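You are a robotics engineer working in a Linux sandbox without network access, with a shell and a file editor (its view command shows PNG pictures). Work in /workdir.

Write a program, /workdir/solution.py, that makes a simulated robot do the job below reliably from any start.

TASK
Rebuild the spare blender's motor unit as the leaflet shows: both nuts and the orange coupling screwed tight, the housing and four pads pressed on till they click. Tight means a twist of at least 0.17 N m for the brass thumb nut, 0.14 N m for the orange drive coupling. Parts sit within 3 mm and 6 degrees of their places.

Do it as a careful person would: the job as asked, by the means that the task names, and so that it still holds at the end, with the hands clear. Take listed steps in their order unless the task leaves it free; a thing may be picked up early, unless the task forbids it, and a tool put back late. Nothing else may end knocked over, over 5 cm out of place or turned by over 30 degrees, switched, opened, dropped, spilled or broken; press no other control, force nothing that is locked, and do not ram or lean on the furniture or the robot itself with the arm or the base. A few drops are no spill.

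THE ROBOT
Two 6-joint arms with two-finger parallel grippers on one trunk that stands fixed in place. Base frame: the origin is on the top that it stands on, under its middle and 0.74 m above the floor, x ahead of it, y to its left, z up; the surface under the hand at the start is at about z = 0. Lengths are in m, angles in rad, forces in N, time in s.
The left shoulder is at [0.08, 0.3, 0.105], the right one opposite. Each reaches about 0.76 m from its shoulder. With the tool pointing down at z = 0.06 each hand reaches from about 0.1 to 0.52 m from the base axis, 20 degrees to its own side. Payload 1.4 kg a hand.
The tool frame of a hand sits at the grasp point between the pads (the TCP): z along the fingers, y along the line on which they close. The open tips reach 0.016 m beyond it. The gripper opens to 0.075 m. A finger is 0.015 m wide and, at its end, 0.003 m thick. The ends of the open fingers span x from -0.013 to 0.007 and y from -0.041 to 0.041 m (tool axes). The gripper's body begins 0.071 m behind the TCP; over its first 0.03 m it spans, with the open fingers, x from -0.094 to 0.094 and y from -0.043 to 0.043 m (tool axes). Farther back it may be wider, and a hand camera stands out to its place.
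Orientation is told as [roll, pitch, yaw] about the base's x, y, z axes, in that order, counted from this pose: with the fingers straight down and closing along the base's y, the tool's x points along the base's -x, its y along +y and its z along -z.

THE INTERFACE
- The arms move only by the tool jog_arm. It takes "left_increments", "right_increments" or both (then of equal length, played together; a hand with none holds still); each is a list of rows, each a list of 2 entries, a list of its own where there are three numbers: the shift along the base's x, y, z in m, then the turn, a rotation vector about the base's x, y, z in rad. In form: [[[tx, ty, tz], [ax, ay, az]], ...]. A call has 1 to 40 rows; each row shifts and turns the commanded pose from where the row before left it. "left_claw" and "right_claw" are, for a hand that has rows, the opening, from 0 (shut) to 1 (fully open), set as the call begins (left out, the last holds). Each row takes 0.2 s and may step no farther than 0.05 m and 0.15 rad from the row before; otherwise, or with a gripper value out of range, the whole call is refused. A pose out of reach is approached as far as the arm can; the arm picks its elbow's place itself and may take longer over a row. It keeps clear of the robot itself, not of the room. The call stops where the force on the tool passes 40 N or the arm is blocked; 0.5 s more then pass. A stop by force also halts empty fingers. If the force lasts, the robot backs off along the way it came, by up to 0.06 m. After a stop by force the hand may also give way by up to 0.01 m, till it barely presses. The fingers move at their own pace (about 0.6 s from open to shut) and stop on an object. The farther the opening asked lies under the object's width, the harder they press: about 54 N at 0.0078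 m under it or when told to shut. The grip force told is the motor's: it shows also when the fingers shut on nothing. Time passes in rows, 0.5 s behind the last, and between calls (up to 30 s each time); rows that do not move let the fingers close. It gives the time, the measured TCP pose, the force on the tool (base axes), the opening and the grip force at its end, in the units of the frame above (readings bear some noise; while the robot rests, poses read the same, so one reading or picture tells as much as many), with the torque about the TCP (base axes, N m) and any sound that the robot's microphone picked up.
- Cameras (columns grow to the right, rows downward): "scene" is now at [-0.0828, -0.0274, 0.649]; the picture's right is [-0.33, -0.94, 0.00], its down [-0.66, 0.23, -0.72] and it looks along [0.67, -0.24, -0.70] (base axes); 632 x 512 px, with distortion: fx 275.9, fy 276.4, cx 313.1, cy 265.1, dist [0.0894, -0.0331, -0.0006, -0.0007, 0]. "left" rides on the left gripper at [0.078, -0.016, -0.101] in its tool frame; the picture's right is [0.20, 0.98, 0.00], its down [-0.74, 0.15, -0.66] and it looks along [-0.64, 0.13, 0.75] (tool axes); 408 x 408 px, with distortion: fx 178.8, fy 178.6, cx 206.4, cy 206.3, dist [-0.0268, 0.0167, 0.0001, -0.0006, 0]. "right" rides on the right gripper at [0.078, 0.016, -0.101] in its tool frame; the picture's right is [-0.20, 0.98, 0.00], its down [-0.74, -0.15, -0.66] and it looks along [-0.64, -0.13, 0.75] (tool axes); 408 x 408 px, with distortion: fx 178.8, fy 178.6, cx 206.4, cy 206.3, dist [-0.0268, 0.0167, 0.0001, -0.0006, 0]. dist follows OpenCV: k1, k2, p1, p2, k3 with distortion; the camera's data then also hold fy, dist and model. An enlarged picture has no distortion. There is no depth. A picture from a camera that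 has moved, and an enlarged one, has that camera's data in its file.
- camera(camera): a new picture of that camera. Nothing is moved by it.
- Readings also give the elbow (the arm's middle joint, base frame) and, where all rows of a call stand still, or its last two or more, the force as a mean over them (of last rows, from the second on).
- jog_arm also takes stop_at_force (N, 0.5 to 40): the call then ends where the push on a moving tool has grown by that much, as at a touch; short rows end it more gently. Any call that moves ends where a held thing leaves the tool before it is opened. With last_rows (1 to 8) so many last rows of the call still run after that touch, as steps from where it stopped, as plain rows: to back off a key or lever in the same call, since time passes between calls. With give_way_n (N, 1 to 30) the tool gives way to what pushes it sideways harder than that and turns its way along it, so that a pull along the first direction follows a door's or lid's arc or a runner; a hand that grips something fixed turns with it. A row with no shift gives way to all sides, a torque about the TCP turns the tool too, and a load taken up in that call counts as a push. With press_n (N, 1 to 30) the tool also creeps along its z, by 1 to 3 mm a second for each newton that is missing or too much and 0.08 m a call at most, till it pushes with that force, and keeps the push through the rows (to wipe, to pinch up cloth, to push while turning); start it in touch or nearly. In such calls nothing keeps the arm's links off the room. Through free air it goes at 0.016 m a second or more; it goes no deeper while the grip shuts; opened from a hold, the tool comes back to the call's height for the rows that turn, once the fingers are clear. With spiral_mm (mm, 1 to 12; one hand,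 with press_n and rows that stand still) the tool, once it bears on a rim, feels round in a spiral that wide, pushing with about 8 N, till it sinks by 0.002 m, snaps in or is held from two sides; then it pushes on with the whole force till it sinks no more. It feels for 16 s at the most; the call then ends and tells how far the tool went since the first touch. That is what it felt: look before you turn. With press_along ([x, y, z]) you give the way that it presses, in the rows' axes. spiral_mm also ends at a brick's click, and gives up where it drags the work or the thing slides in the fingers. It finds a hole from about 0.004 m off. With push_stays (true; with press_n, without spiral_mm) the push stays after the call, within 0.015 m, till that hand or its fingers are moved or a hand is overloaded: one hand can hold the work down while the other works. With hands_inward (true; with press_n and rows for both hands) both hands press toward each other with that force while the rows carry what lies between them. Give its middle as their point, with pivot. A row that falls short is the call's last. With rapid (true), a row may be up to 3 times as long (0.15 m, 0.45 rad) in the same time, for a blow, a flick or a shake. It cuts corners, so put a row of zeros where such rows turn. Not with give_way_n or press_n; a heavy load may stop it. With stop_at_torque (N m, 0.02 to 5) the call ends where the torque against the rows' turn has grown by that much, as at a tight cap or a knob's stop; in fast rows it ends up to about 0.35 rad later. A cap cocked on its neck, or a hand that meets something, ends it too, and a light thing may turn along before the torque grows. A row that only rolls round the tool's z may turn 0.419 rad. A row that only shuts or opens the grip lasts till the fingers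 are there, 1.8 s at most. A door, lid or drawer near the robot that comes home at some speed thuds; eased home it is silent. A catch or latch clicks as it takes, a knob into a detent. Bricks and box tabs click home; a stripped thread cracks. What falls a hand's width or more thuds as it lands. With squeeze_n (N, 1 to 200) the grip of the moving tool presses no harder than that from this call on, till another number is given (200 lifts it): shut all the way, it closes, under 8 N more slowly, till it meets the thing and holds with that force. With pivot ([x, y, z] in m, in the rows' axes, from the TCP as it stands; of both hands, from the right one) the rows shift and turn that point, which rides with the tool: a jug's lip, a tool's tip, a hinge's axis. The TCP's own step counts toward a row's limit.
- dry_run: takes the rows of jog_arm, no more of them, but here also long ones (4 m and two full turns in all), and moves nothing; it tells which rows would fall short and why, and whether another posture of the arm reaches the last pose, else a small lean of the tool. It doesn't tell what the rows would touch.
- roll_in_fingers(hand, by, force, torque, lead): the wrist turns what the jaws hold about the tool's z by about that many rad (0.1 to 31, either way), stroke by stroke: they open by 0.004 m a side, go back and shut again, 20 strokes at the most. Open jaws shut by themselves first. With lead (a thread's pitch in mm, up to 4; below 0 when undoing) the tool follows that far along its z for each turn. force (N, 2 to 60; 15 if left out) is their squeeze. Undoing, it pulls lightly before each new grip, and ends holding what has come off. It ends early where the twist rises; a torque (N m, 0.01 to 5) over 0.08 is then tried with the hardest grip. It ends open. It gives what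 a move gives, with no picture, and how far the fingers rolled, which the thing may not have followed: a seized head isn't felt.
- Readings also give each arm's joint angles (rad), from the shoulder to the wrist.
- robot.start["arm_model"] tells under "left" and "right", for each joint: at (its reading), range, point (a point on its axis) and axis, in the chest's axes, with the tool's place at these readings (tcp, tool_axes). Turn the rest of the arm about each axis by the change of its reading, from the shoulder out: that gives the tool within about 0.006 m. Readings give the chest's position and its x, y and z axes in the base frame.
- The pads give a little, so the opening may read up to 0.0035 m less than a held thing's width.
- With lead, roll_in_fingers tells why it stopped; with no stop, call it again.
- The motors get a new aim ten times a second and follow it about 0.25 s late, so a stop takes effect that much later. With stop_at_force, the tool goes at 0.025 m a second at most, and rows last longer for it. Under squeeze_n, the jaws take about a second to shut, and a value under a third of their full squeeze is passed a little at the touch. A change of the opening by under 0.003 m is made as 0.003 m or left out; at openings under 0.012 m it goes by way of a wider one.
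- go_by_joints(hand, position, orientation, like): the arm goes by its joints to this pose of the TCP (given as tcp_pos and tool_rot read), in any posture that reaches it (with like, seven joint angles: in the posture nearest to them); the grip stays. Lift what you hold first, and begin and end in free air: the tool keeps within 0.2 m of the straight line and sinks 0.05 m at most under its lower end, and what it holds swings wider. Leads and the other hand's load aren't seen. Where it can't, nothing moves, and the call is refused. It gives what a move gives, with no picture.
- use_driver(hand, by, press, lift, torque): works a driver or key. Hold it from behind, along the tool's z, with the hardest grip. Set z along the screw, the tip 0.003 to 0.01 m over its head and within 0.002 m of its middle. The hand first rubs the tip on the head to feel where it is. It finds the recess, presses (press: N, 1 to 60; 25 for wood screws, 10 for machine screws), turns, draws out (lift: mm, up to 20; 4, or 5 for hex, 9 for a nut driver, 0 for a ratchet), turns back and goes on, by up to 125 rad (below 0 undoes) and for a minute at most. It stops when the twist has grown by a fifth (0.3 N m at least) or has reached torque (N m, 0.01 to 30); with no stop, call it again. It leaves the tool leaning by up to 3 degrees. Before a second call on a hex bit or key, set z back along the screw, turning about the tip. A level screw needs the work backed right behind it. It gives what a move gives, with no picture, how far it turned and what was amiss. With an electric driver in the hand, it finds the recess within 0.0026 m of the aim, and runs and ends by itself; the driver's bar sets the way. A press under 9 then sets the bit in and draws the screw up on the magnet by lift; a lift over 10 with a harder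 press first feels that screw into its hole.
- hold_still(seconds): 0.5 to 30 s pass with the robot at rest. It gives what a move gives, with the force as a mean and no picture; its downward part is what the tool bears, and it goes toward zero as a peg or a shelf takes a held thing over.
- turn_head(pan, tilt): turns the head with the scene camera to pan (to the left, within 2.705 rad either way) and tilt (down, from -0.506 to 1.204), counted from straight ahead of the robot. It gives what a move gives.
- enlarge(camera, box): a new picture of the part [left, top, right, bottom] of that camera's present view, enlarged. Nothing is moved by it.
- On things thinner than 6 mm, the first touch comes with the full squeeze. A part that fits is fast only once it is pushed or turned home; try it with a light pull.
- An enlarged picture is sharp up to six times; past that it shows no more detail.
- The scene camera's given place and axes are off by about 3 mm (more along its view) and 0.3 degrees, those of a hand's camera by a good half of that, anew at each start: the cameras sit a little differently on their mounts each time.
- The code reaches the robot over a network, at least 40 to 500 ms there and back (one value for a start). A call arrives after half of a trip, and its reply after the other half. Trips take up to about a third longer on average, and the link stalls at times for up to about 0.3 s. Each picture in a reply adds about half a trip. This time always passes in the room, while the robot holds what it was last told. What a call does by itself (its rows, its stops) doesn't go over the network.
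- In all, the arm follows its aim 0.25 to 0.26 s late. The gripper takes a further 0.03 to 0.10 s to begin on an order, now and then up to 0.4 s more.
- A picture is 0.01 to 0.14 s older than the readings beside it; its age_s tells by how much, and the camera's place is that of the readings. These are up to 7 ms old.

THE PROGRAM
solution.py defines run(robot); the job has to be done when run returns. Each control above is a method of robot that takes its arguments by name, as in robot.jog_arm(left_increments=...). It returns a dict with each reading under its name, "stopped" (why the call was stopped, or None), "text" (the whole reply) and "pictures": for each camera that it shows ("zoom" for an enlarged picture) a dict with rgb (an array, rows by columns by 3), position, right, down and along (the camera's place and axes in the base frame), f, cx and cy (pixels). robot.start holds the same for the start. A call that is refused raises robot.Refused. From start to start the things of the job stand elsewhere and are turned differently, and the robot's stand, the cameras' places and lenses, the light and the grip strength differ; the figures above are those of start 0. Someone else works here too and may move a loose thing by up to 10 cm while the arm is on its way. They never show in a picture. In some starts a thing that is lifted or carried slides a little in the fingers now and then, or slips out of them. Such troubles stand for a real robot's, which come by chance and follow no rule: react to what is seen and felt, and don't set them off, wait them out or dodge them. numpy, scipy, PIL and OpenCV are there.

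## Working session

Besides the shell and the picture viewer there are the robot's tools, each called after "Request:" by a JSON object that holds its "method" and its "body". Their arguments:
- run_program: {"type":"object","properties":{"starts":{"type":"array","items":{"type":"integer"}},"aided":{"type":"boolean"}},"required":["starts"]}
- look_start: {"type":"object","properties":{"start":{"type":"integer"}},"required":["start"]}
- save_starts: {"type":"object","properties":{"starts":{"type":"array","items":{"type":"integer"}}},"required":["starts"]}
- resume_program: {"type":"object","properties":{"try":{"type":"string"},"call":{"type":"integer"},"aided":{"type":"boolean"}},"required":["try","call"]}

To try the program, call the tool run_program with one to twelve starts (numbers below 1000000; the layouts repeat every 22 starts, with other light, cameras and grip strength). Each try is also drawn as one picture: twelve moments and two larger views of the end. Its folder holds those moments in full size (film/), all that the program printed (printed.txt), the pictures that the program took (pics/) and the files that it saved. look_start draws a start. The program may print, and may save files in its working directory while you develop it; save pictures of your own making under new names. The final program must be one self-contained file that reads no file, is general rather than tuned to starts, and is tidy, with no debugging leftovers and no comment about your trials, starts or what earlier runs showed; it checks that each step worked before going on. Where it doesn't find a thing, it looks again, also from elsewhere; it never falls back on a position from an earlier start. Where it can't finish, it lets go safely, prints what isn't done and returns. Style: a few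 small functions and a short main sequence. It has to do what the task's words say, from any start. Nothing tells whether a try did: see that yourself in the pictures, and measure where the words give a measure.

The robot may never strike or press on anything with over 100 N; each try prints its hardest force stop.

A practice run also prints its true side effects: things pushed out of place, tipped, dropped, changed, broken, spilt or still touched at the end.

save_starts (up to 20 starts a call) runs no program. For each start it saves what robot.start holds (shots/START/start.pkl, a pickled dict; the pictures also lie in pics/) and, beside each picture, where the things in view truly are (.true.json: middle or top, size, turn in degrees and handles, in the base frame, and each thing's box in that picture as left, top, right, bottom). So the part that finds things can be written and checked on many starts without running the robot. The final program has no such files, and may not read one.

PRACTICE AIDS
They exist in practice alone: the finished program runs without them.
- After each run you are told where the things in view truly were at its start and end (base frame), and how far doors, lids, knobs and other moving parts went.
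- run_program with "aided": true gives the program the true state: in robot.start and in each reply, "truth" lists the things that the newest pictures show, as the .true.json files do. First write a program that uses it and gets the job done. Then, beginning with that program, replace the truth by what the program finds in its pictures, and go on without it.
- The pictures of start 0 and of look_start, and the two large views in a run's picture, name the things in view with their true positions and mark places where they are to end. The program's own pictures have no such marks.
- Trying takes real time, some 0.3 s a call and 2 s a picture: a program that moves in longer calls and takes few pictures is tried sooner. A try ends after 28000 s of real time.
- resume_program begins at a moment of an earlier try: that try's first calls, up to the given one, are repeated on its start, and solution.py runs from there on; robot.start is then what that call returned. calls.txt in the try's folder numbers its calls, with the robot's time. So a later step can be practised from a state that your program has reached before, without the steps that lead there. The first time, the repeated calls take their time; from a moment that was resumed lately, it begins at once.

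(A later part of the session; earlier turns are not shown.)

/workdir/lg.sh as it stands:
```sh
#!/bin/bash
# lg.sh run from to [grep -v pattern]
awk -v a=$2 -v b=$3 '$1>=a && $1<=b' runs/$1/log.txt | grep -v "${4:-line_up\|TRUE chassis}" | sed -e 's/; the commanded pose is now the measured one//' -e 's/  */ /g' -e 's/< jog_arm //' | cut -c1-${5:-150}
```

```bash
cd /workdir; grep -h -o "heard: [a-z, ]*" runs/02[2-4]*/log.txt | sort | uniq -c; grep -n -B4 -A3 "heard:.*pop" runs/02[2-4]*/log.txt | cut -c1-200; grep TRUE runs/024_start15/log.txt | tail -5; cat clicks.py
```

```text
     10 heard: pop
      2 heard: pop 
    122 heard: snap
      3 heard: snap 
      1 heard: snap, pop
runs/022_start12/log.txt-481-1134.3 stroke 16 [ 0.4 -1.7 -2.9] [0.07, -0.24, 0.07] 0.0308
runs/022_start12/log.txt-482-1137.2    TRUE chassis [[0.365, -0.207], [0.0, 0.088], -88.0, 0]
runs/022_start12/log.txt-483-1137.2    TRUE coupling [[0.365, -0.207], [0.137, 0.155], 134.0, 0]
runs/022_start12/log.txt-484-1151.7 tighten 3.193 [ 0.5 -1.  -2.5 -5.9  2.  -0.2] [0.05, -0.35, 0.1] 0.0306
runs/022_start12/log.txt:485:1156.6   < jog_arm heard: pop | stopped in row 30 (right hand): the torque grew by the amount asked; the commanded pose is now the measured one
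runs/022_start12/log.txt-486-1168.4 tighten 2.644 [ 0.2 -1.2 -3.  -4.8 -3.  -0.1] [-0.1, 0.11, -0.11] 0.0306
runs/022_start12/log.txt-487-1173.4   < jog_arm stopped in row 4 (right hand): the torque grew by the amount asked; the commanded pose is now the measured one
runs/022_start12/log.txt-488-1174.8 tighten 0.05032 [-0.2 -0.3 -1.   3.4  3.4  0.1] [0.15, -0.24, -0.09] 0.0307
--
runs/022_start12/log.txt-564-1308.3 pushed 14.5 [-0.  -0.1 -1.9 -0.6  4.1 -0.2] [0.8, 0.2, 12.4]
runs/022_start12/log.txt-565-1309.6 pushed 19 [-0.2  0.4 -2.3 -1.   5.1  1.4] [0.4, -0.5, 17.4]
runs/022_start12/log.txt-566-1311.0 pushed 23.5 [ 0.   0.  -2.9 -0.6  6.  -2.1] [-1.0, -0.2, 20.7]
runs/022_start12/log.txt-567-1312.3 pushed 28 [-0.8 -0.6 -4.6 -1.8 14.7 -1.5] [-2.1, 0.5, 24.6]
runs/022_start12/log.txt:568:1313.2   < jog_arm heard: snap, pop
runs/022_start12/log.txt-569-1315.7 plan pad right 0.409
runs/022_start12/log.txt-570-1320.6 travel right 0.07 5.273e-05  [  2.3  -2.1   4.4 -12.7   8.2   8.6]
runs/022_start12/log.txt-571-1320.6 look #190 pad 0.81 d [ -9.5   1.    3.4 -15.    4.1  -0.3] at [ 252.5 -569.3   11.4]
--
runs/022_start14/log.txt-433-1108.3 stroke 14.4 [ 0.1 -1.3 -3. ] [-0.06, -0.38, 0.08] 0.0309
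runs/022_start14/log.txt-434-1111.5    TRUE chassis [[0.371, -0.222], [0.0, 0.088], -95.0, 0]
runs/022_start14/log.txt-435-1111.5    TRUE coupling [[0.371, -0.222], [0.137, 0.155], -137.0, 0]
runs/022_start14/log.txt-436-1125.6 tighten 3.593 [  0.1  -1.   -2.1 -11.2   1.6  -0.1] [-0.11, 0.27, 0.1] 0.03
runs/022_start14/log.txt:437:1131.3   < jog_arm heard: pop | stopped in row 34 (right hand): the torque grew by the amount asked; the commanded pose is now the measured one
runs/022_start14/log.txt-438-1142.3 tighten 3.092 [  0.7  -2.5  -2.6 -18.3  -3.7  -0.3] [-0.1, 0.07, -0.04] 0.0309
runs/022_start14/log.txt-439-1142.3   < jog_arm heard: snap
runs/022_start14/log.txt:440:1146.2   < jog_arm heard: pop
runs/022_start14/log.txt-441-1147.8   < jog_arm stopped in row 3 (right hand): the torque grew by the amount asked; the commanded pose is now the measured one
runs/022_start14/log.txt-442-1149.3 tighten 0.02038 [-0.2 -0.8 -2.2 -5.8  8.3  0.5] [0.05, -0.09, -0.11] 0.0311
runs/022_start14/log.txt-443-1149.3   < jog_arm heard: snap
--
runs/022_start14/log.txt-463-1191.4 gripped 0.0147 34.2 [-0.5 -0.2 -1.4  7.   0.9 -0.4]
runs/022_start14/log.txt-464-1198.3 travel right 0.15 0.005861  [  0.9  -0.2   4.8   6.2 -19.9   0.6]
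runs/022_start14/log.txt-465-1198.3 look #149 housing 0.87 d [-2.1  1.2 -3.3 -1.1  2.   4.4] at [ 368.5 -220.7   11. ]
runs/022_start14/log.txt-466-1198.3 held #150 pad 0.48 d [ 0.3  0.1  0.2 15.9  4.7  0.4] at [ 418.5 -182.9  147.3]
runs/022_start14/log.txt:467:1198.3   < jog_arm heard: pop
runs/022_start14/log.txt-468-1205.8 line_up 2 [ 0.1 -0.1 -0.9 -2.9  1.7 -2.9]
runs/022_start14/log.txt-469-1205.8 look #151 housing 0.85 d [ 0.1 -0.6  0.7  5.1 -0.1 -3.6] at [ 367.6 -222.2   14. ]
runs/022_start14/log.txt-470-1205.8 held #152 pad 0.47 d [-0.   0.1  0.   8.4 -6.6  0. ] at [ 414.8 -181.3  130.6]
--
runs/022_start14/log.txt-474-1216.7 held #154 pad 0.70 d [-1.1 -0.3  0.8  2.2  8.2 -0. ] at [ 414.6 -183.5  121.3]
runs/022_start14/log.txt-475-1216.7 SEEN pad [-0.4  0.1  2.6] [1.6 6.2 1.6]
runs/022_start14/log.txt-476-1218.9   < jog_arm heard: snap
runs/022_start14/log.txt-477-1220.8 pushed 10 [-0.6  0.7 -2.2 -1.5  5.6  0.1] [-1.2, -0.6, 7.9]
runs/022_start14/log.txt:478:1220.8   < go_by_joints heard: pop
runs/022_start14/log.txt-479-1224.6 plan pad right 0.4072
runs/022_start14/log.txt-480-1230.0 travel right 0.15 0.002013  [ 0.8  0.6  1.5 -3.2  2.   4.1]
runs/022_start14/log.txt-481-1230.0 look #155 pad 0.90 d [ -4.   -3.7   0.8 -15.9  -5.5  -0.1] at [ 242.4 -435.9    8.8]
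--
runs/022_start14/log.txt-495-1254.5 held #162 pad 0.72 d [ -0.5  -0.5   0.7  -6.8 -18.9  -0.2] at [ 320.1 -262.5  119.9]
runs/022_start14/log.txt-496-1254.5 SEEN pad [ 0.5 -0.1  1.4] [  0.1 -27.5   5.2]
runs/022_start14/log.txt-497-1256.9   < jog_arm heard: snap
runs/022_start14/log.txt-498-1258.3 pushed 10 [-0.1  0.6 -1.6  3.4 -1.6  0.5] [0.4, 0.4, 8.2]
runs/022_start14/log.txt:499:1258.3   < go_by_joints heard: pop
runs/022_start14/log.txt-500-1262.0 plan pad right 0.465
runs/022_start14/log.txt-501-1267.2 travel right 0.15 0  [ 0.6  0.1  5.2 -5.2 -4.3  9.2]
runs/022_start14/log.txt-502-1267.2 look #163 pad 0.90 d [ -2.1  -3.4   2.2 -18.7  -3.2  -0. ] at [ 242.1 -495.6   10.2]
--
runs/022_start14/log.txt-516-1295.9 held #170 pad 0.65 d [-0.7 -0.2  0.8 -6.8 -3.  -0.1] at [ 406.  -270.4  120.5]
runs/022_start14/log.txt-517-1295.9 SEEN pad [0.6 0.8 2.3] [-2.3 -3.6  3. ]
runs/022_start14/log.txt-518-1298.2   < jog_arm heard: snap
runs/022_start14/log.txt-519-1299.9 pushed 10 [ 0.1  0.8 -1.4 -0.1  1.9  2.1] [0.5, -0.5, 8.2]
runs/022_start14/log.txt:520:1299.9   < go_by_joints heard: pop
runs/022_start14/log.txt-521-1303.7 plan pad right 0.4047
runs/022_start14/log.txt-522-1308.8 travel right 0.07 0.0001766  [ 0.7  0.1  5.4 -6.9  4.6  8.8]
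runs/022_start14/log.txt-523-1308.8 look #171 pad 0.88 d [ -3.1  -3.    1.5 -18.3  -0.5  -0.2] at [ 239.2 -555.     9.5]
--
runs/022_start14/log.txt-535-1336.2 lowered pad to 0 at [0.1 0.  2. ] [4.3, 2.6, 3.5]
runs/022_start14/log.txt-536-1336.2 look #177 housing 0.67 d [ 0.1 -0.  -0.2 -3.8 -0.8 -0.5] at [ 365.6 -222.    13.8]
runs/022_start14/log.txt-537-1336.2 held #178 pad 0.82 d [ 0.   0.   0.  -1.3 -3.  -0.1] at [ 326.  -174.   120.7]
runs/022_start14/log.txt-538-1336.2 SEEN pad [-0.1 -0.3  2.4] [ 13.5 -22.   -1.9]
runs/022_start14/log.txt:539:1336.2   < go_by_joints heard: pop
runs/022_start14/log.txt-540-1338.6   < jog_arm heard: snap
runs/022_start14/log.txt-541-1340.2 pushed 10 [-0.1  0.1 -1.  -0.9  2.3  0.3] [1.1, 1.5, 9.6]
runs/022_start14/log.txt:542:1340.2   < go_by_joints heard: pop
runs/022_start14/log.txt-543-1344.2    TRUE chassis [[0.371, -0.222], [0.0, 0.088], -95.0, 0]
runs/022_start14/log.txt-544-1344.2    TRUE pad [[0.323, -0.262], [0.119, 0.134], -51.0, 0]
runs/022_start14/log.txt-545-1344.2    TRUE pad [[0.332, -0.174], [0.119, 0.134], -11.0, 0]
--
runs/024_start0/log.txt-531-1043.0 tighten -0.279 [-0.02, -0.02, 0.3] 0.0304
runs/024_start0/log.txt-532-1043.0 YAW (-175.0, 0.136)
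runs/024_start0/log.txt-533-1044.5 tighten -0.4752 [-0.06, 0.0, 0.31] 0.0304
runs/024_start0/log.txt-534-1044.5 YAW (174.0, 0.136)
runs/024_start0/log.txt:535:1044.5   < jog_arm heard: pop
runs/024_start0/log.txt-536-1046.0 tighten -0.6798 [-0.16, 0.11, 0.31] 0.0304
runs/024_start0/log.txt-537-1046.0 YAW (162.0, 0.136)
runs/024_start0/log.txt-538-1047.6 tighten -0.8742 [-0.04, 0.13, 0.37] 0.0304
--
runs/024_start0/log.txt-640-1185.0 pushed 10 [-0.1  0.1 -0.8 -3.   1.5  1.6] [0.7, 0.8, 10.0]
runs/024_start0/log.txt-641-1186.0 pushed 14.5 [-0.2  0.1 -1.1 -3.3  2.5  1.8] [0.5, -0.9, 12.3]
runs/024_start0/log.txt-642-1186.0   < jog_arm heard: snap
runs/024_start0/log.txt-643-1187.0 pushed 19 [-0.4  0.4 -2.4 -5.   7.5  0.3] [0.4, 1.5, 18.6]
runs/024_start0/log.txt:644:1188.8   < jog_arm heard: pop
runs/024_start0/log.txt-645-1190.0    TRUE chassis [[0.353, -0.216], [0.0, 0.088], -78.0, 0]
runs/024_start0/log.txt-646-1190.0    TRUE pad [[0.386, -0.164], [0.119, 0.134], -42.0, 0]
runs/024_start0/log.txt-647-1190.0    TRUE pad [[0.32, -0.269], [0.118, 0.133], -52.0, 0]
--
runs/024_start15/log.txt-750-1325.5 look #205 housing 0.92 d [-1.5 -0.3 -0.3 -0.7 -0.7 -0.4] at [335.8  69.9  13.7]
runs/024_start15/log.txt-751-1325.5 held #206 pad 0.72 d [-0.2  0.2  0.   9.4 14.6 -0.1] at [394.4  53.6 121.5]
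runs/024_start15/log.txt-752-1325.5 peg 0 [0. 0. 0.]
runs/024_start15/log.txt-753-1325.5 SEEN pad [-1.3 -0.2  3.3] [-6.1 -0.6  1. ]
runs/024_start15/log.txt:754:1325.5   < jog_arm heard: pop
runs/024_start15/log.txt-755-1330.8 plan pad right 0.9204
runs/024_start15/log.txt-756-1330.8 relay [160. -20.   0.] 0.1197 0.4542
runs/024_start15/log.txt-757-1337.7 travel left 0.35 0  [-1.4  0.  -0.8  7.1  7.   2.8]
1130.3    TRUE coupling [[0.325, 0.072], [0.136, 0.154], -71.0, 0]
1399.3    TRUE chassis [[0.325, 0.071], [0.0, 0.088], -62.0, 0]
1399.3    TRUE pad [[0.307, 0.012], [0.118, 0.133], -37.0, 0]
1399.3    TRUE pad [[0.266, 0.089], [0.118, 0.133], 71.0, 0]
1399.3    TRUE pad [[0.343, 0.131], [0.118, 0.133], -45.0, 0]
import sys,re,glob
for d in sorted([d for r in sys.argv[1:] for d in glob.glob(f'runs/{r}_start*')],key=lambda d:int(d.split('start')[1])):
    out=[];cur=None;heard=False;what='';arm=''
    L=open(d+'/log.txt').read().split('\n')
    for i,l in enumerate(L):
        w=l.split()
        if len(w)<2: continue
        if w[1]=='SEEN': what=w[2][0]
        if w[1]=='travel': arm=w[2][0]
        if w[1]=='touch': what='T'
        if 'heard' in l and re.search('snap|click',l): 
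            heard=True
            if 'pushed' not in L[i+1]: out.append(what+arm+':early'); heard=False
        if w[1]=='pushed':
            z=re.findall(r'\[([^]]*)\]',l); dz=float(z[0].split()[2]); F=float(z[1].split(',')[2])
            if heard or 'pushed' not in L[i+1] and 'heard' not in L[i+1]: out.append(f'{what}{arm}:{float(w[2]):.0f}/{F:.0f}/{dz:.0f}'+('' if heard else '!!')); heard=False
    print(d[5:],' '.join(out))
```

```bash
cd /workdir; for r in runs/022_start* runs/023_start* runs/024_start*; do echo -n "$r: "; grep -E "heard:.*(pop|snap)|TRUE (pad|housing)|CHECKPOINT before (housing|ring|coupling|pad)|SEEN pad" $r/log.txt | sed -E -e 's/.*heard: ([a-z, ]*).*/\1/' -e 's/.*TRUE (pad|housing) \[\[[^]]*\], \[([^],]*).*/\1\2/' -e 's/.*before ([a-z]*).*/|\1:/' -e 's/.*SEEN pad.*/S/' | tr '\n' ' ' | sed -e 's/pad0\.//g' -e 's/  */ /g'; echo; done; grep -h "heard" runs/02[2-4]*/log.txt | grep -v "snap\|pop" | head
```

```text
runs/022_start10: |housing: snap housing0.014 |ring: |coupling: |pad: S snap S snap S S snap 118 118 118 
runs/022_start12: |housing: snap housing0.014 |ring: |coupling: pop |pad: S snap S snap S snap, pop S snap 119 118 119 118 
runs/022_start13: |housing: 
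runs/022_start14: |housing: snap housing0.014 |ring: |coupling: pop snap pop snap |pad: pop S snap pop S snap pop S snap pop S pop snap pop 119 119 119 
runs/022_start15: 
runs/022_start16: |housing: snap housing0.014 |ring: |coupling: |pad: S snap S snap S S S S S S snap S snap 118 118 118 
runs/022_start17: |housing: snap housing0.014 |ring: |coupling: |pad: S snap S snap S snap S snap 118 118 118 118 
runs/022_start4: |housing: snap housing0.014 |ring: |coupling: |pad: S snap S snap S snap S snap 118 118 118 118 
runs/022_start8: |housing: 
runs/022_start9: |housing: snap housing0.014 |ring: |coupling: |pad: S snap S snap S S snap S snap 118 118 118 
runs/023_start10: |housing: snap housing0.014 |ring: |coupling: |pad: S snap S snap S snap S snap 118 118 118 
runs/023_start11: |housing: snap housing0.014 |ring: |coupling: |pad: S snap S snap S snap S snap 118 118 118 
runs/023_start13: |housing: snap housing0.014 |ring: |coupling: |pad: S snap S snap S snap S snap 118 118 118 118 
runs/023_start15: |housing: snap housing0.014 |ring: |coupling: |pad: S snap S snap S snap S snap 118 118 118 118 
runs/023_start18: |housing: snap housing0.014 |ring: |coupling: |pad: S snap S snap S snap S snap 118 118 118 118 
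runs/023_start19: |housing: snap housing0.014 |ring: |coupling: |pad: S snap S snap S snap S snap 118 118 118 118 
runs/023_start2: |housing: snap housing0.014 |ring: |coupling: |pad: S snap S snap S snap S snap 118 118 118 118 
runs/023_start21: |housing: snap housing0.014 |ring: |coupling: |pad: S snap S snap S snap S snap 118 118 118 118 
runs/023_start6: |housing: snap housing0.014 |ring: |coupling: |pad: S snap S snap S snap S snap 118 118 118 
runs/023_start8: |housing: snap housing0.014 |ring: |coupling: |pad: S snap S snap S snap S snap 118 118 118 118 
runs/024_start0: |housing: snap housing0.014 |ring: |coupling: pop |pad: S snap S snap S snap S snap pop 119 118 118 118 
runs/024_start15: |housing: snap housing0.014 |ring: |coupling: |pad: S snap S snap S S snap S pop S snap 118 118 118 
runs/024_start17: |housing: snap housing0.014 |ring: |coupling: |pad: S snap S snap S S snap S snap 118 118 118 118 
runs/024_start23: |housing: snap housing0.014 |ring: |coupling: |pad: S snap S snap S snap S snap 118 118 118 
runs/024_start28: |housing: snap housing0.014 |ring: |coupling: |pad: S snap S snap S snap S snap 118 118 118 
runs/024_start3: 
runs/024_start35: |housing: snap housing0.014 |ring: |coupling: |pad: S snap S snap S snap S snap 118 118 118 118 
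runs/024_start43: |housing: snap housing0.014 |ring: |coupling: |pad: S snap S snap S S S snap S snap 118 118 118 118 
runs/024_start7: |housing: snap housing0.014 |ring: |coupling: |pad: S snap S snap S S S snap S snap 118 118 118 
```

```bash
cd /workdir; ./lg.sh 022_start14 1110 1226; ./lg.sh 024_start0 1036 1056;  ./lg.sh 024_start0 1176 1195
```

```text
1111.5 TRUE coupling [[0.371, -0.222], [0.137, 0.155], -137.0, 0]
1125.6 tighten 3.593 [ 0.1 -1. -2.1 -11.2 1.6 -0.1] [-0.11, 0.27, 0.1] 0.03
1131.3 heard: pop | stopped in row 34 (right hand): the torque grew by the amount asked
1142.3 tighten 3.092 [ 0.7 -2.5 -2.6 -18.3 -3.7 -0.3] [-0.1, 0.07, -0.04] 0.0309
1142.3 heard: snap
1146.2 heard: pop
1147.8 stopped in row 3 (right hand): the torque grew by the amount asked
1149.3 tighten 0.02038 [-0.2 -0.8 -2.2 -5.8 8.3 0.5] [0.05, -0.09, -0.11] 0.0311
1149.3 heard: snap
1150.5 TROUBLE the right arm cannot reach [ 0.4 -0.2 0.2]
1152.0 travel left 0.35 0 [-0.4 -0.2 2.3 -1.7 -7.6 4.1]
1158.8 travel right 0.35 0 [ 2. 0.7 -6.2 -17.2 19.5 1.9]
1158.8 unit #143 housing 0.85 d [-0.8 0.3 0.8 3.4 1. -3.7] at [ 368.7 -221.3 14.8]
1158.8 survey 19
1158.8 CHECK #144 coupling 0.00 d [0. 0. 0. 0. 0. 0.] at [ 369.3 -221.6 136.3]
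1174.0 travel right 0 0 [ 0.2 -4. 11.2 5. -45.6 -15.3]
1174.0 look #145 housing 0.80 d [ 0.9 0.4 0.8 3.3 1.7 -0.4] at [ 370.3 -221.1 14.8]
1174.0 CHECK #146 coupling 0.78 d [-0.5 -0.6 1.6 1.1 -5.2 -0. ] at [ 370.1 -222.6 138.2]
1174.0 TRUE coupling [[0.371, -0.222], [0.136, 0.154], -156.0, 0]
1177.7 CHECKPOINT before pad call 622
1177.7 plan pad right 0.6363
1177.7 relay [160. 0. 0.] 0.002349 0.5239
1182.7 travel right 0.07 0.007025 [ -2.1 3.1 -3.5 -13.2 22. 0.7]
1182.7 look #147 pad 0.92 d [ -1.9 -3.8 1.7 3.6 -13. 0. ] at [ 246.2 -376.1 9.7]
1187.5 look #148 pad 0.81 d [-0.9 -0.3 1. 1.9 -8.3 0. ] at [ 245.2 -375.5 9. ]
1189.5 at grip [-0.6 -0.6 -0.3 1.7 3.6 1.6]
1191.4 gripped 0.0147 34.2 [-0.5 -0.2 -1.4 7. 0.9 -0.4]
1198.3 travel right 0.15 0.005861 [ 0.9 -0.2 4.8 6.2 -19.9 0.6]
1198.3 look #149 housing 0.87 d [-2.1 1.2 -3.3 -1.1 2. 4.4] at [ 368.5 -220.7 11. ]
1198.3 held #150 pad 0.48 d [ 0.3 0.1 0.2 15.9 4.7 0.4] at [ 418.5 -182.9 147.3]
1198.3 heard: pop
1205.8 look #151 housing 0.85 d [ 0.1 -0.6 0.7 5.1 -0.1 -3.6] at [ 367.6 -222.2 14. ]
1205.8 held #152 pad 0.47 d [-0. 0.1 0. 8.4 -6.6 0. ] at [ 414.8 -181.3 130.6]
1216.7 lowered pad to 0 at [ 0.5 -0.3 2. ] [7.6, 3.0, 2.0]
1216.7 look #153 housing 0.84 d [ 0.1 -0.5 0.2 -0.4 -0.8 1. ] at [ 367.5 -223.1 14.2]
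1216.7 held #154 pad 0.70 d [-1.1 -0.3 0.8 2.2 8.2 -0. ] at [ 414.6 -183.5 121.3]
1216.7 SEEN pad [-0.4 0.1 2.6] [1.6 6.2 1.6]
1218.9 heard: snap
1220.8 pushed 10 [-0.6 0.7 -2.2 -1.5 5.6 0.1] [-1.2, -0.6, 7.9]
1220.8 < go_by_joints heard: pop
1224.6 plan pad right 0.4072
1037.1 tighten 0.3896 [0.28, 0.19, 0.21] 0.0304
1037.1 YAW (-137.0, 0.136)
1038.6 tighten 0.193 [0.33, 0.07, 0.19] 0.0304
1038.6 YAW (-148.0, 0.136)
1040.1 tighten -0.002315 [0.12, -0.02, 0.29] 0.0304
1040.1 YAW (-159.0, 0.136)
1041.6 tighten -0.1995 [-0.1, 0.01, 0.35] 0.0304
1041.6 YAW (-170.0, 0.136)
1043.0 tighten -0.279 [-0.02, -0.02, 0.3] 0.0304
1043.0 YAW (-175.0, 0.136)
1044.5 tighten -0.4752 [-0.06, 0.0, 0.31] 0.0304
1044.5 YAW (174.0, 0.136)
1044.5 heard: pop
1046.0 tighten -0.6798 [-0.16, 0.11, 0.31] 0.0304
1046.0 YAW (162.0, 0.136)
1047.6 tighten -0.8742 [-0.04, 0.13, 0.37] 0.0304
1047.6 YAW (152.0, 0.136)
1047.6 stroke 22.39 [ 1.3 -0.3 -0.9] [-0.04, 0.13, 0.37] 0.0304
1048.7 YAW (151.0, 0.136)
1050.0 CHECK #149 coupling 0.81 d [ 1.4 0.1 1.4 -5.7 -14. 0. ] at [ 363.3 -217.4 137.9]
1050.0 TRUE coupling [[0.353, -0.216], [0.136, 0.154], 151.0, 0]
1051.7 CHECKPOINT before pad call 835
1051.7 plan pad right 0.5204
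1176.5 look #178 housing 0.70 d [-1.1 -1.5 -0.1 -1. 1.4 -4.5] at [ 358.3 -220.6 13.9]
1176.5 held #179 pad 0.78 d [ -0.3 -0.1 0.5 -2. -10. 0. ] at [ 306.3 -185.3 132.9]
1176.5 peg 1 [0.5 0. 0. ]
1181.6 lowered pad to 0 at [-0.4 -0.2 2.2] [3.1, 2.3, 4.1]
1181.6 look #180 housing 0.68 d [-0.4 -0.2 0. -1.3 -1.3 -0.6] at [ 358.6 -220.6 14. ]
1181.6 held #181 pad 0.94 d [ 0.2 0. -0.2 -4.7 -4.2 -0.1] at [ 307.1 -186.5 120.5]
1181.6 peg 0 [0. 0. 0.]
1181.6 SEEN pad [ 0.2 -0.4 2.1] [ 2.2 -11.6 -1.6]
1185.0 pushed 10 [-0.1 0.1 -0.8 -3. 1.5 1.6] [0.7, 0.8, 10.0]
1186.0 pushed 14.5 [-0.2 0.1 -1.1 -3.3 2.5 1.8] [0.5, -0.9, 12.3]
1186.0 heard: snap
1187.0 pushed 19 [-0.4 0.4 -2.4 -5. 7.5 0.3] [0.4, 1.5, 18.6]
1188.8 heard: pop
1190.0 TRUE pad [[0.386, -0.164], [0.119, 0.134], -42.0, 0]
1190.0 TRUE pad [[0.32, -0.269], [0.118, 0.133], -52.0, 0]
1190.0 TRUE pad [[0.406, -0.25], [0.118, 0.133], -36.0, 0]
1190.0 TRUE pad [[0.301, -0.183], [0.118, 0.133], -8.0, 0]
1191.4 travel left 0.35 0 [ -0.2 -0.2 3.7 -2.2 -10.3 4.1]
```

```bash
cd /workdir; for r in 022_start12 022_start14 022_start17 024_start0; do echo == $r; grep -E "TRUE (nut|motor|housing|fan|washer|ring|coupling|capacitor|switch)|GAVE|TROUBLE|tighten .*\] \[" runs/$r/log.txt | sed 's/  */ /g' | cut -c1-120 | uniq -f1 | awk '{print}' | grep -v "TRUE coupling.*0.13[89]\|TRUE nut.*0.07[4-9]," | head -40; done
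```

```text
== 022_start12
 92.5 TRUE capacitor [[0.417, -0.205], [0.014, 0.056], -118.0, 0]
 335.1 TRUE motor [[0.364, -0.207], [0.018, 0.146], -88.0, 0]
 440.7 TROUBLE the nut does not go on
 608.3 TRUE nut [[0.385, -0.16], [0.073, 0.087], 158.0, 0]
 612.2 tighten 0.3553 [ 0.3 -2.3 -0.5 2.9 7.1 0. ] [0.14, -0.19, 0.01] 0.0204
 617.4 tighten 0.3176 [-0.2 -0.4 -2. 3.3 9.9 0. ] [0.13, -0.47, -0.06] 0.0217
 619.9 TRUE nut [[0.385, -0.16], [0.073, 0.087], 120.0, 0]
 778.8 TRUE nut [[0.344, -0.253], [0.073, 0.087], -81.0, 0]
 778.8 TRUE nut [[0.385, -0.16], [0.073, 0.087], 120.0, 0]
 786.8 tighten 1.787 [ 0.1 -1.5 -0.1 11.6 -4.2 0. ] [-0.13, -0.14, 0.07] 0.0204
 797.8 tighten 1.788 [ 0.3 -1.3 0.4 13.5 -0.9 0. ] [-0.06, -0.18, 0.08] 0.0215
 808.6 tighten 1.78 [ 0.4 -0.9 0.8 14.8 -2.2 -0. ] [-0.11, -0.42, 0.09] 0.0217
 820.0 tighten 1.793 [ 0.5 -1.7 1.8 17. -1.9 0. ] [-0.1, 0.18, 0.08] 0.0204
 829.5 tighten 0.8171 [ 1.4 -1.5 0.9 7.9 -3.7 -0. ] [-0.14, 0.18, -0.07] 0.0203
 834.6 tighten 0.1013 [ 0.5 0.4 0.2 3. -3.2 0. ] [-0.2, -0.04, -0.12] 0.0204
 837.1 TRUE nut [[0.344, -0.254], [0.072, 0.086], -166.0, 0]
 837.1 TRUE nut [[0.385, -0.16], [0.073, 0.087], 120.0, 0]
 917.6 TRUE fan [[0.364, -0.207], [0.092, 0.111], 150.0, 0]
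 994.3 TRUE housing [[0.365, -0.207], [0.014, 0.132], -87.0, 0]
1029.0 TRUE ring [[0.365, -0.208], [0.118, 0.13], -50.0, 0]
1064.8 TRUE washer [[0.364, -0.207], [0.132, 0.136], -36.0, 0]
1137.2 TRUE coupling [[0.365, -0.207], [0.137, 0.155], 134.0, 0]
1151.7 tighten 3.193 [ 0.5 -1. -2.5 -5.9 2. -0.2] [0.05, -0.35, 0.1] 0.0306
1168.4 tighten 2.644 [ 0.2 -1.2 -3. -4.8 -3. -0.1] [-0.1, 0.11, -0.11] 0.0306
1174.8 tighten 0.05032 [-0.2 -0.3 -1. 3.4 3.4 0.1] [0.15, -0.24, -0.09] 0.0307
1175.9 TROUBLE the right arm cannot reach [ 0.4 -0.2 0.2]
1194.9 TRUE coupling [[0.365, -0.207], [0.136, 0.154], 158.0, 0]
== 022_start14
 94.2 TRUE capacitor [[0.424, -0.226], [0.014, 0.056], -133.0, 0]
 371.9 TRUE motor [[0.372, -0.221], [0.018, 0.146], -96.0, 0]
 529.0 TRUE nut [[0.398, -0.178], [0.073, 0.087], 153.0, 0]
 541.7 tighten 3.188 [-1.7 -1.6 -3.2 -1.8 7.5 -0. ] [0.11, -0.15, 0.04] 0.0204
 549.3 tighten 0.3608 [-0.6 -0.6 -3.3 -1. 12.7 -0. ] [0.09, -0.27, -0.06] 0.0204
 554.5 tighten 0.09883 [-1.6 0.8 -2.7 -1.1 10.5 0. ] [0.23, -0.3, -0.09] 0.0218
 557.4 TRUE nut [[0.398, -0.178], [0.072, 0.086], -53.0, 0]
 724.3 TRUE nut [[0.345, -0.265], [0.073, 0.087], 3.0, 0]
 724.3 TRUE nut [[0.398, -0.178], [0.072, 0.086], -53.0, 0]
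 734.4 tighten 1.699 [ 0.6 0.2 -0.4 12.2 -14.4 0. ] [0.0, 0.44, 0.07] 0.0204
 747.1 tighten 1.695 [ 0.3 0.7 -0.4 10.2 -13.3 0. ] [-0.1, 0.15, 0.06] 0.0204
 758.8 tighten 1.702 [ 0.8 1.3 0.4 11.9 -14.1 0. ] [-0.13, 0.27, 0.1] 0.0204
 770.9 tighten 1.694 [ 0.2 1.5 0.2 9.8 -12.3 -0. ] [0.01, -0.22, 0.04] 0.0204
 783.3 tighten 1.705 [ 0.7 2. 1. 12.1 -18.3 -0. ] [0.02, 0.37, 0.1] 0.0204
 796.0 tighten 1.689 [ 0.5 1.5 0.8 5.4 -16.2 0. ] [-0.12, -0.15, 0.1] 0.0204
 803.4 tighten 0.4133 [-1.8 -0. -0. 8. -2.8 -0. ] [0.01, 0.08, -0.03] 0.0204
 808.9 tighten 0.03894 [-0.5 -0.9 -0.7 -1. -5.4 0. ] [-0.06, -0.05, -0.16] 0.0216
 811.6 TRUE nut [[0.345, -0.266], [0.072, 0.086], 165.0, 0]
 811.6 TRUE nut [[0.398, -0.178], [0.072, 0.086], -52.0, 0]
 897.6 TRUE fan [[0.371, -0.223], [0.092, 0.111], -148.0, 0]
 958.3 TRUE housing [[0.371, -0.222], [0.014, 0.132], -95.0, 0]
 995.1 TRUE ring [[0.372, -0.222], [0.118, 0.13], -52.0, 0]
1035.8 TRUE washer [[0.371, -0.223], [0.132, 0.136], -38.0, 0]
1111.5 TRUE coupling [[0.371, -0.222], [0.137, 0.155], -137.0, 0]
1125.6 tighten 3.593 [ 0.1 -1. -2.1 -11.2 1.6 -0.1] [-0.11, 0.27, 0.1] 0.03
1142.3 tighten 3.092 [ 0.7 -2.5 -2.6 -18.3 -3.7 -0.3] [-0.1, 0.07, -0.04] 0.0309
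1149.3 tighten 0.02038 [-0.2 -0.8 -2.2 -5.8 8.3 0.5] [0.05, -0.09, -0.11] 0.0311
1150.5 TROUBLE the right arm cannot reach [ 0.4 -0.2 0.2]
1174.0 TRUE coupling [[0.371, -0.222], [0.136, 0.154], -156.0, 0]
== 022_start17
 94.1 TRUE capacitor [[0.422, -0.178], [0.014, 0.056], -116.0, 0]
 317.4 TROUBLE the motor slipped out of the fingers
 373.2 TRUE motor [[0.37, -0.189], [0.018, 0.146], -79.0, 0]
 506.6 TRUE nut [[0.384, -0.139], [0.073, 0.087], -97.0, 0]
 518.6 tighten 2.992 [ -0.5 -0.8 -2.8 -11.9 -6.3 0. ] [-0.08, 0.13, 0.08] 0.0205
 525.1 tighten 0.1938 [-1. 1.5 -2.4 -4.5 17.1 -0. ] [0.04, -0.31, -0.04] 0.0211
 539.6 tighten 2.83 [ 0.7 -1.1 -2.7 -8.1 -2.5 0. ] [-0.16, 0.13, -0.07] 0.0203
 546.8 tighten 0.4747 [-0. -0.2 -0.6 -5.4 2. -0. ] [0.05, -0.35, -0.04] 0.0216
 549.2 TRUE nut [[0.384, -0.138], [0.072, 0.086], -118.0, 0]
 696.1 TRUE nut [[0.358, -0.237], [0.073, 0.087], -78.0, 0]
 696.1 TRUE nut [[0.384, -0.139], [0.072, 0.086], -118.0, 0]
 706.2 tighten 1.895 [ 1. 1.4 0.6 0. -12.1 -0. ] [-0.09, 0.43, 0.1] 0.0214
 719.2 tighten 1.895 [ 1. 1.8 0.9 -2.3 -6.1 -0. ] [-0.04, -0.01, 0.07] 0.0212
 731.0 tighten 1.891 [ 0.9 0.5 0.7 -7.3 -5.1 0. ] [-0.19, 0.1, 0.11] 0.0203
 742.8 tighten 1.891 [ 0.9 0.9 1.9 -5.7 -7.1 -0. ] [-0.12, 0.2, 0.12] 0.0218
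 749.9 tighten 0.5567 [ -1.4 -0.4 2.3 -4.9 -10.5 -0. ] [0.0, 0.04, 0.04] 0.0209
 754.7 tighten 0.05807 [ 0.3 -0.9 -0.3 1.4 -5.2 -0. ] [-0.05, -0.09, -0.15] 0.0218
 757.1 TRUE nut [[0.358, -0.237], [0.072, 0.086], 178.0, 0]
 757.1 TRUE nut [[0.384, -0.139], [0.072, 0.086], -118.0, 0]
 838.2 TRUE fan [[0.37, -0.19], [0.092, 0.111], 150.0, 0]
 892.3 TRUE housing [[0.371, -0.188], [0.014, 0.132], -79.0, 0]
 929.1 TRUE ring [[0.371, -0.188], [0.118, 0.13], -43.0, 0]
 969.3 TRUE washer [[0.371, -0.189], [0.132, 0.136], -30.0, 0]
1040.7 TRUE coupling [[0.37, -0.189], [0.137, 0.155], -177.0, 0]
1043.9 tighten 0.1069 [-0.6 -1.6 -1.4 -0.6 -0.8 -0.1] [-0.06, 0.33, -0.08] 0.0311
1058.1 tighten 2.584 [ 0.1 -0.8 -1. 0.1 -3.5 0.3] [-0.04, 0.23, 0.04] 0.031
1065.5 tighten 0.4663 [-0.3 -1.2 -1. -6.5 5.3 0.2] [-0.04, 0.15, -0.06] 0.0293
1071.3 tighten 0.325 [-0.6 -1.6 -0.3 -6.5 1.4 -0. ] [-0.02, 0.2, -0.02] 0.0311
1073.8 TRUE coupling [[0.37, -0.189], [0.136, 0.154], -14.0, 0]
== 024_start0
 95.0 TRUE capacitor [[0.404, -0.206], [0.014, 0.056], -115.0, 0]
 371.8 TRUE motor [[0.353, -0.216], [0.018, 0.146], -78.0, 0]
 551.6 TRUE nut [[0.365, -0.167], [0.072, 0.086], 148.0, 0]
 577.9 TROUBLE the nut slipped out of the fingers
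 658.0 TROUBLE the nut is not where it was
 748.7 GAVE UP nut the nut is not where it was
 748.7 TRUE nut [[0.365, -0.167], [0.072, 0.086], 148.0, 0]
 824.0 TRUE fan [[0.353, -0.217], [0.092, 0.111], 150.0, 0]
 873.9 TRUE housing [[0.353, -0.216], [0.014, 0.132], -78.0, 0]
 902.7 TRUE ring [[0.353, -0.217], [0.118, 0.13], -46.0, 0]
 933.8 TRUE washer [[0.352, -0.216], [0.132, 0.136], -34.0, 0]
1050.0 TRUE coupling [[0.353, -0.216], [0.136, 0.154], 151.0, 0]
```

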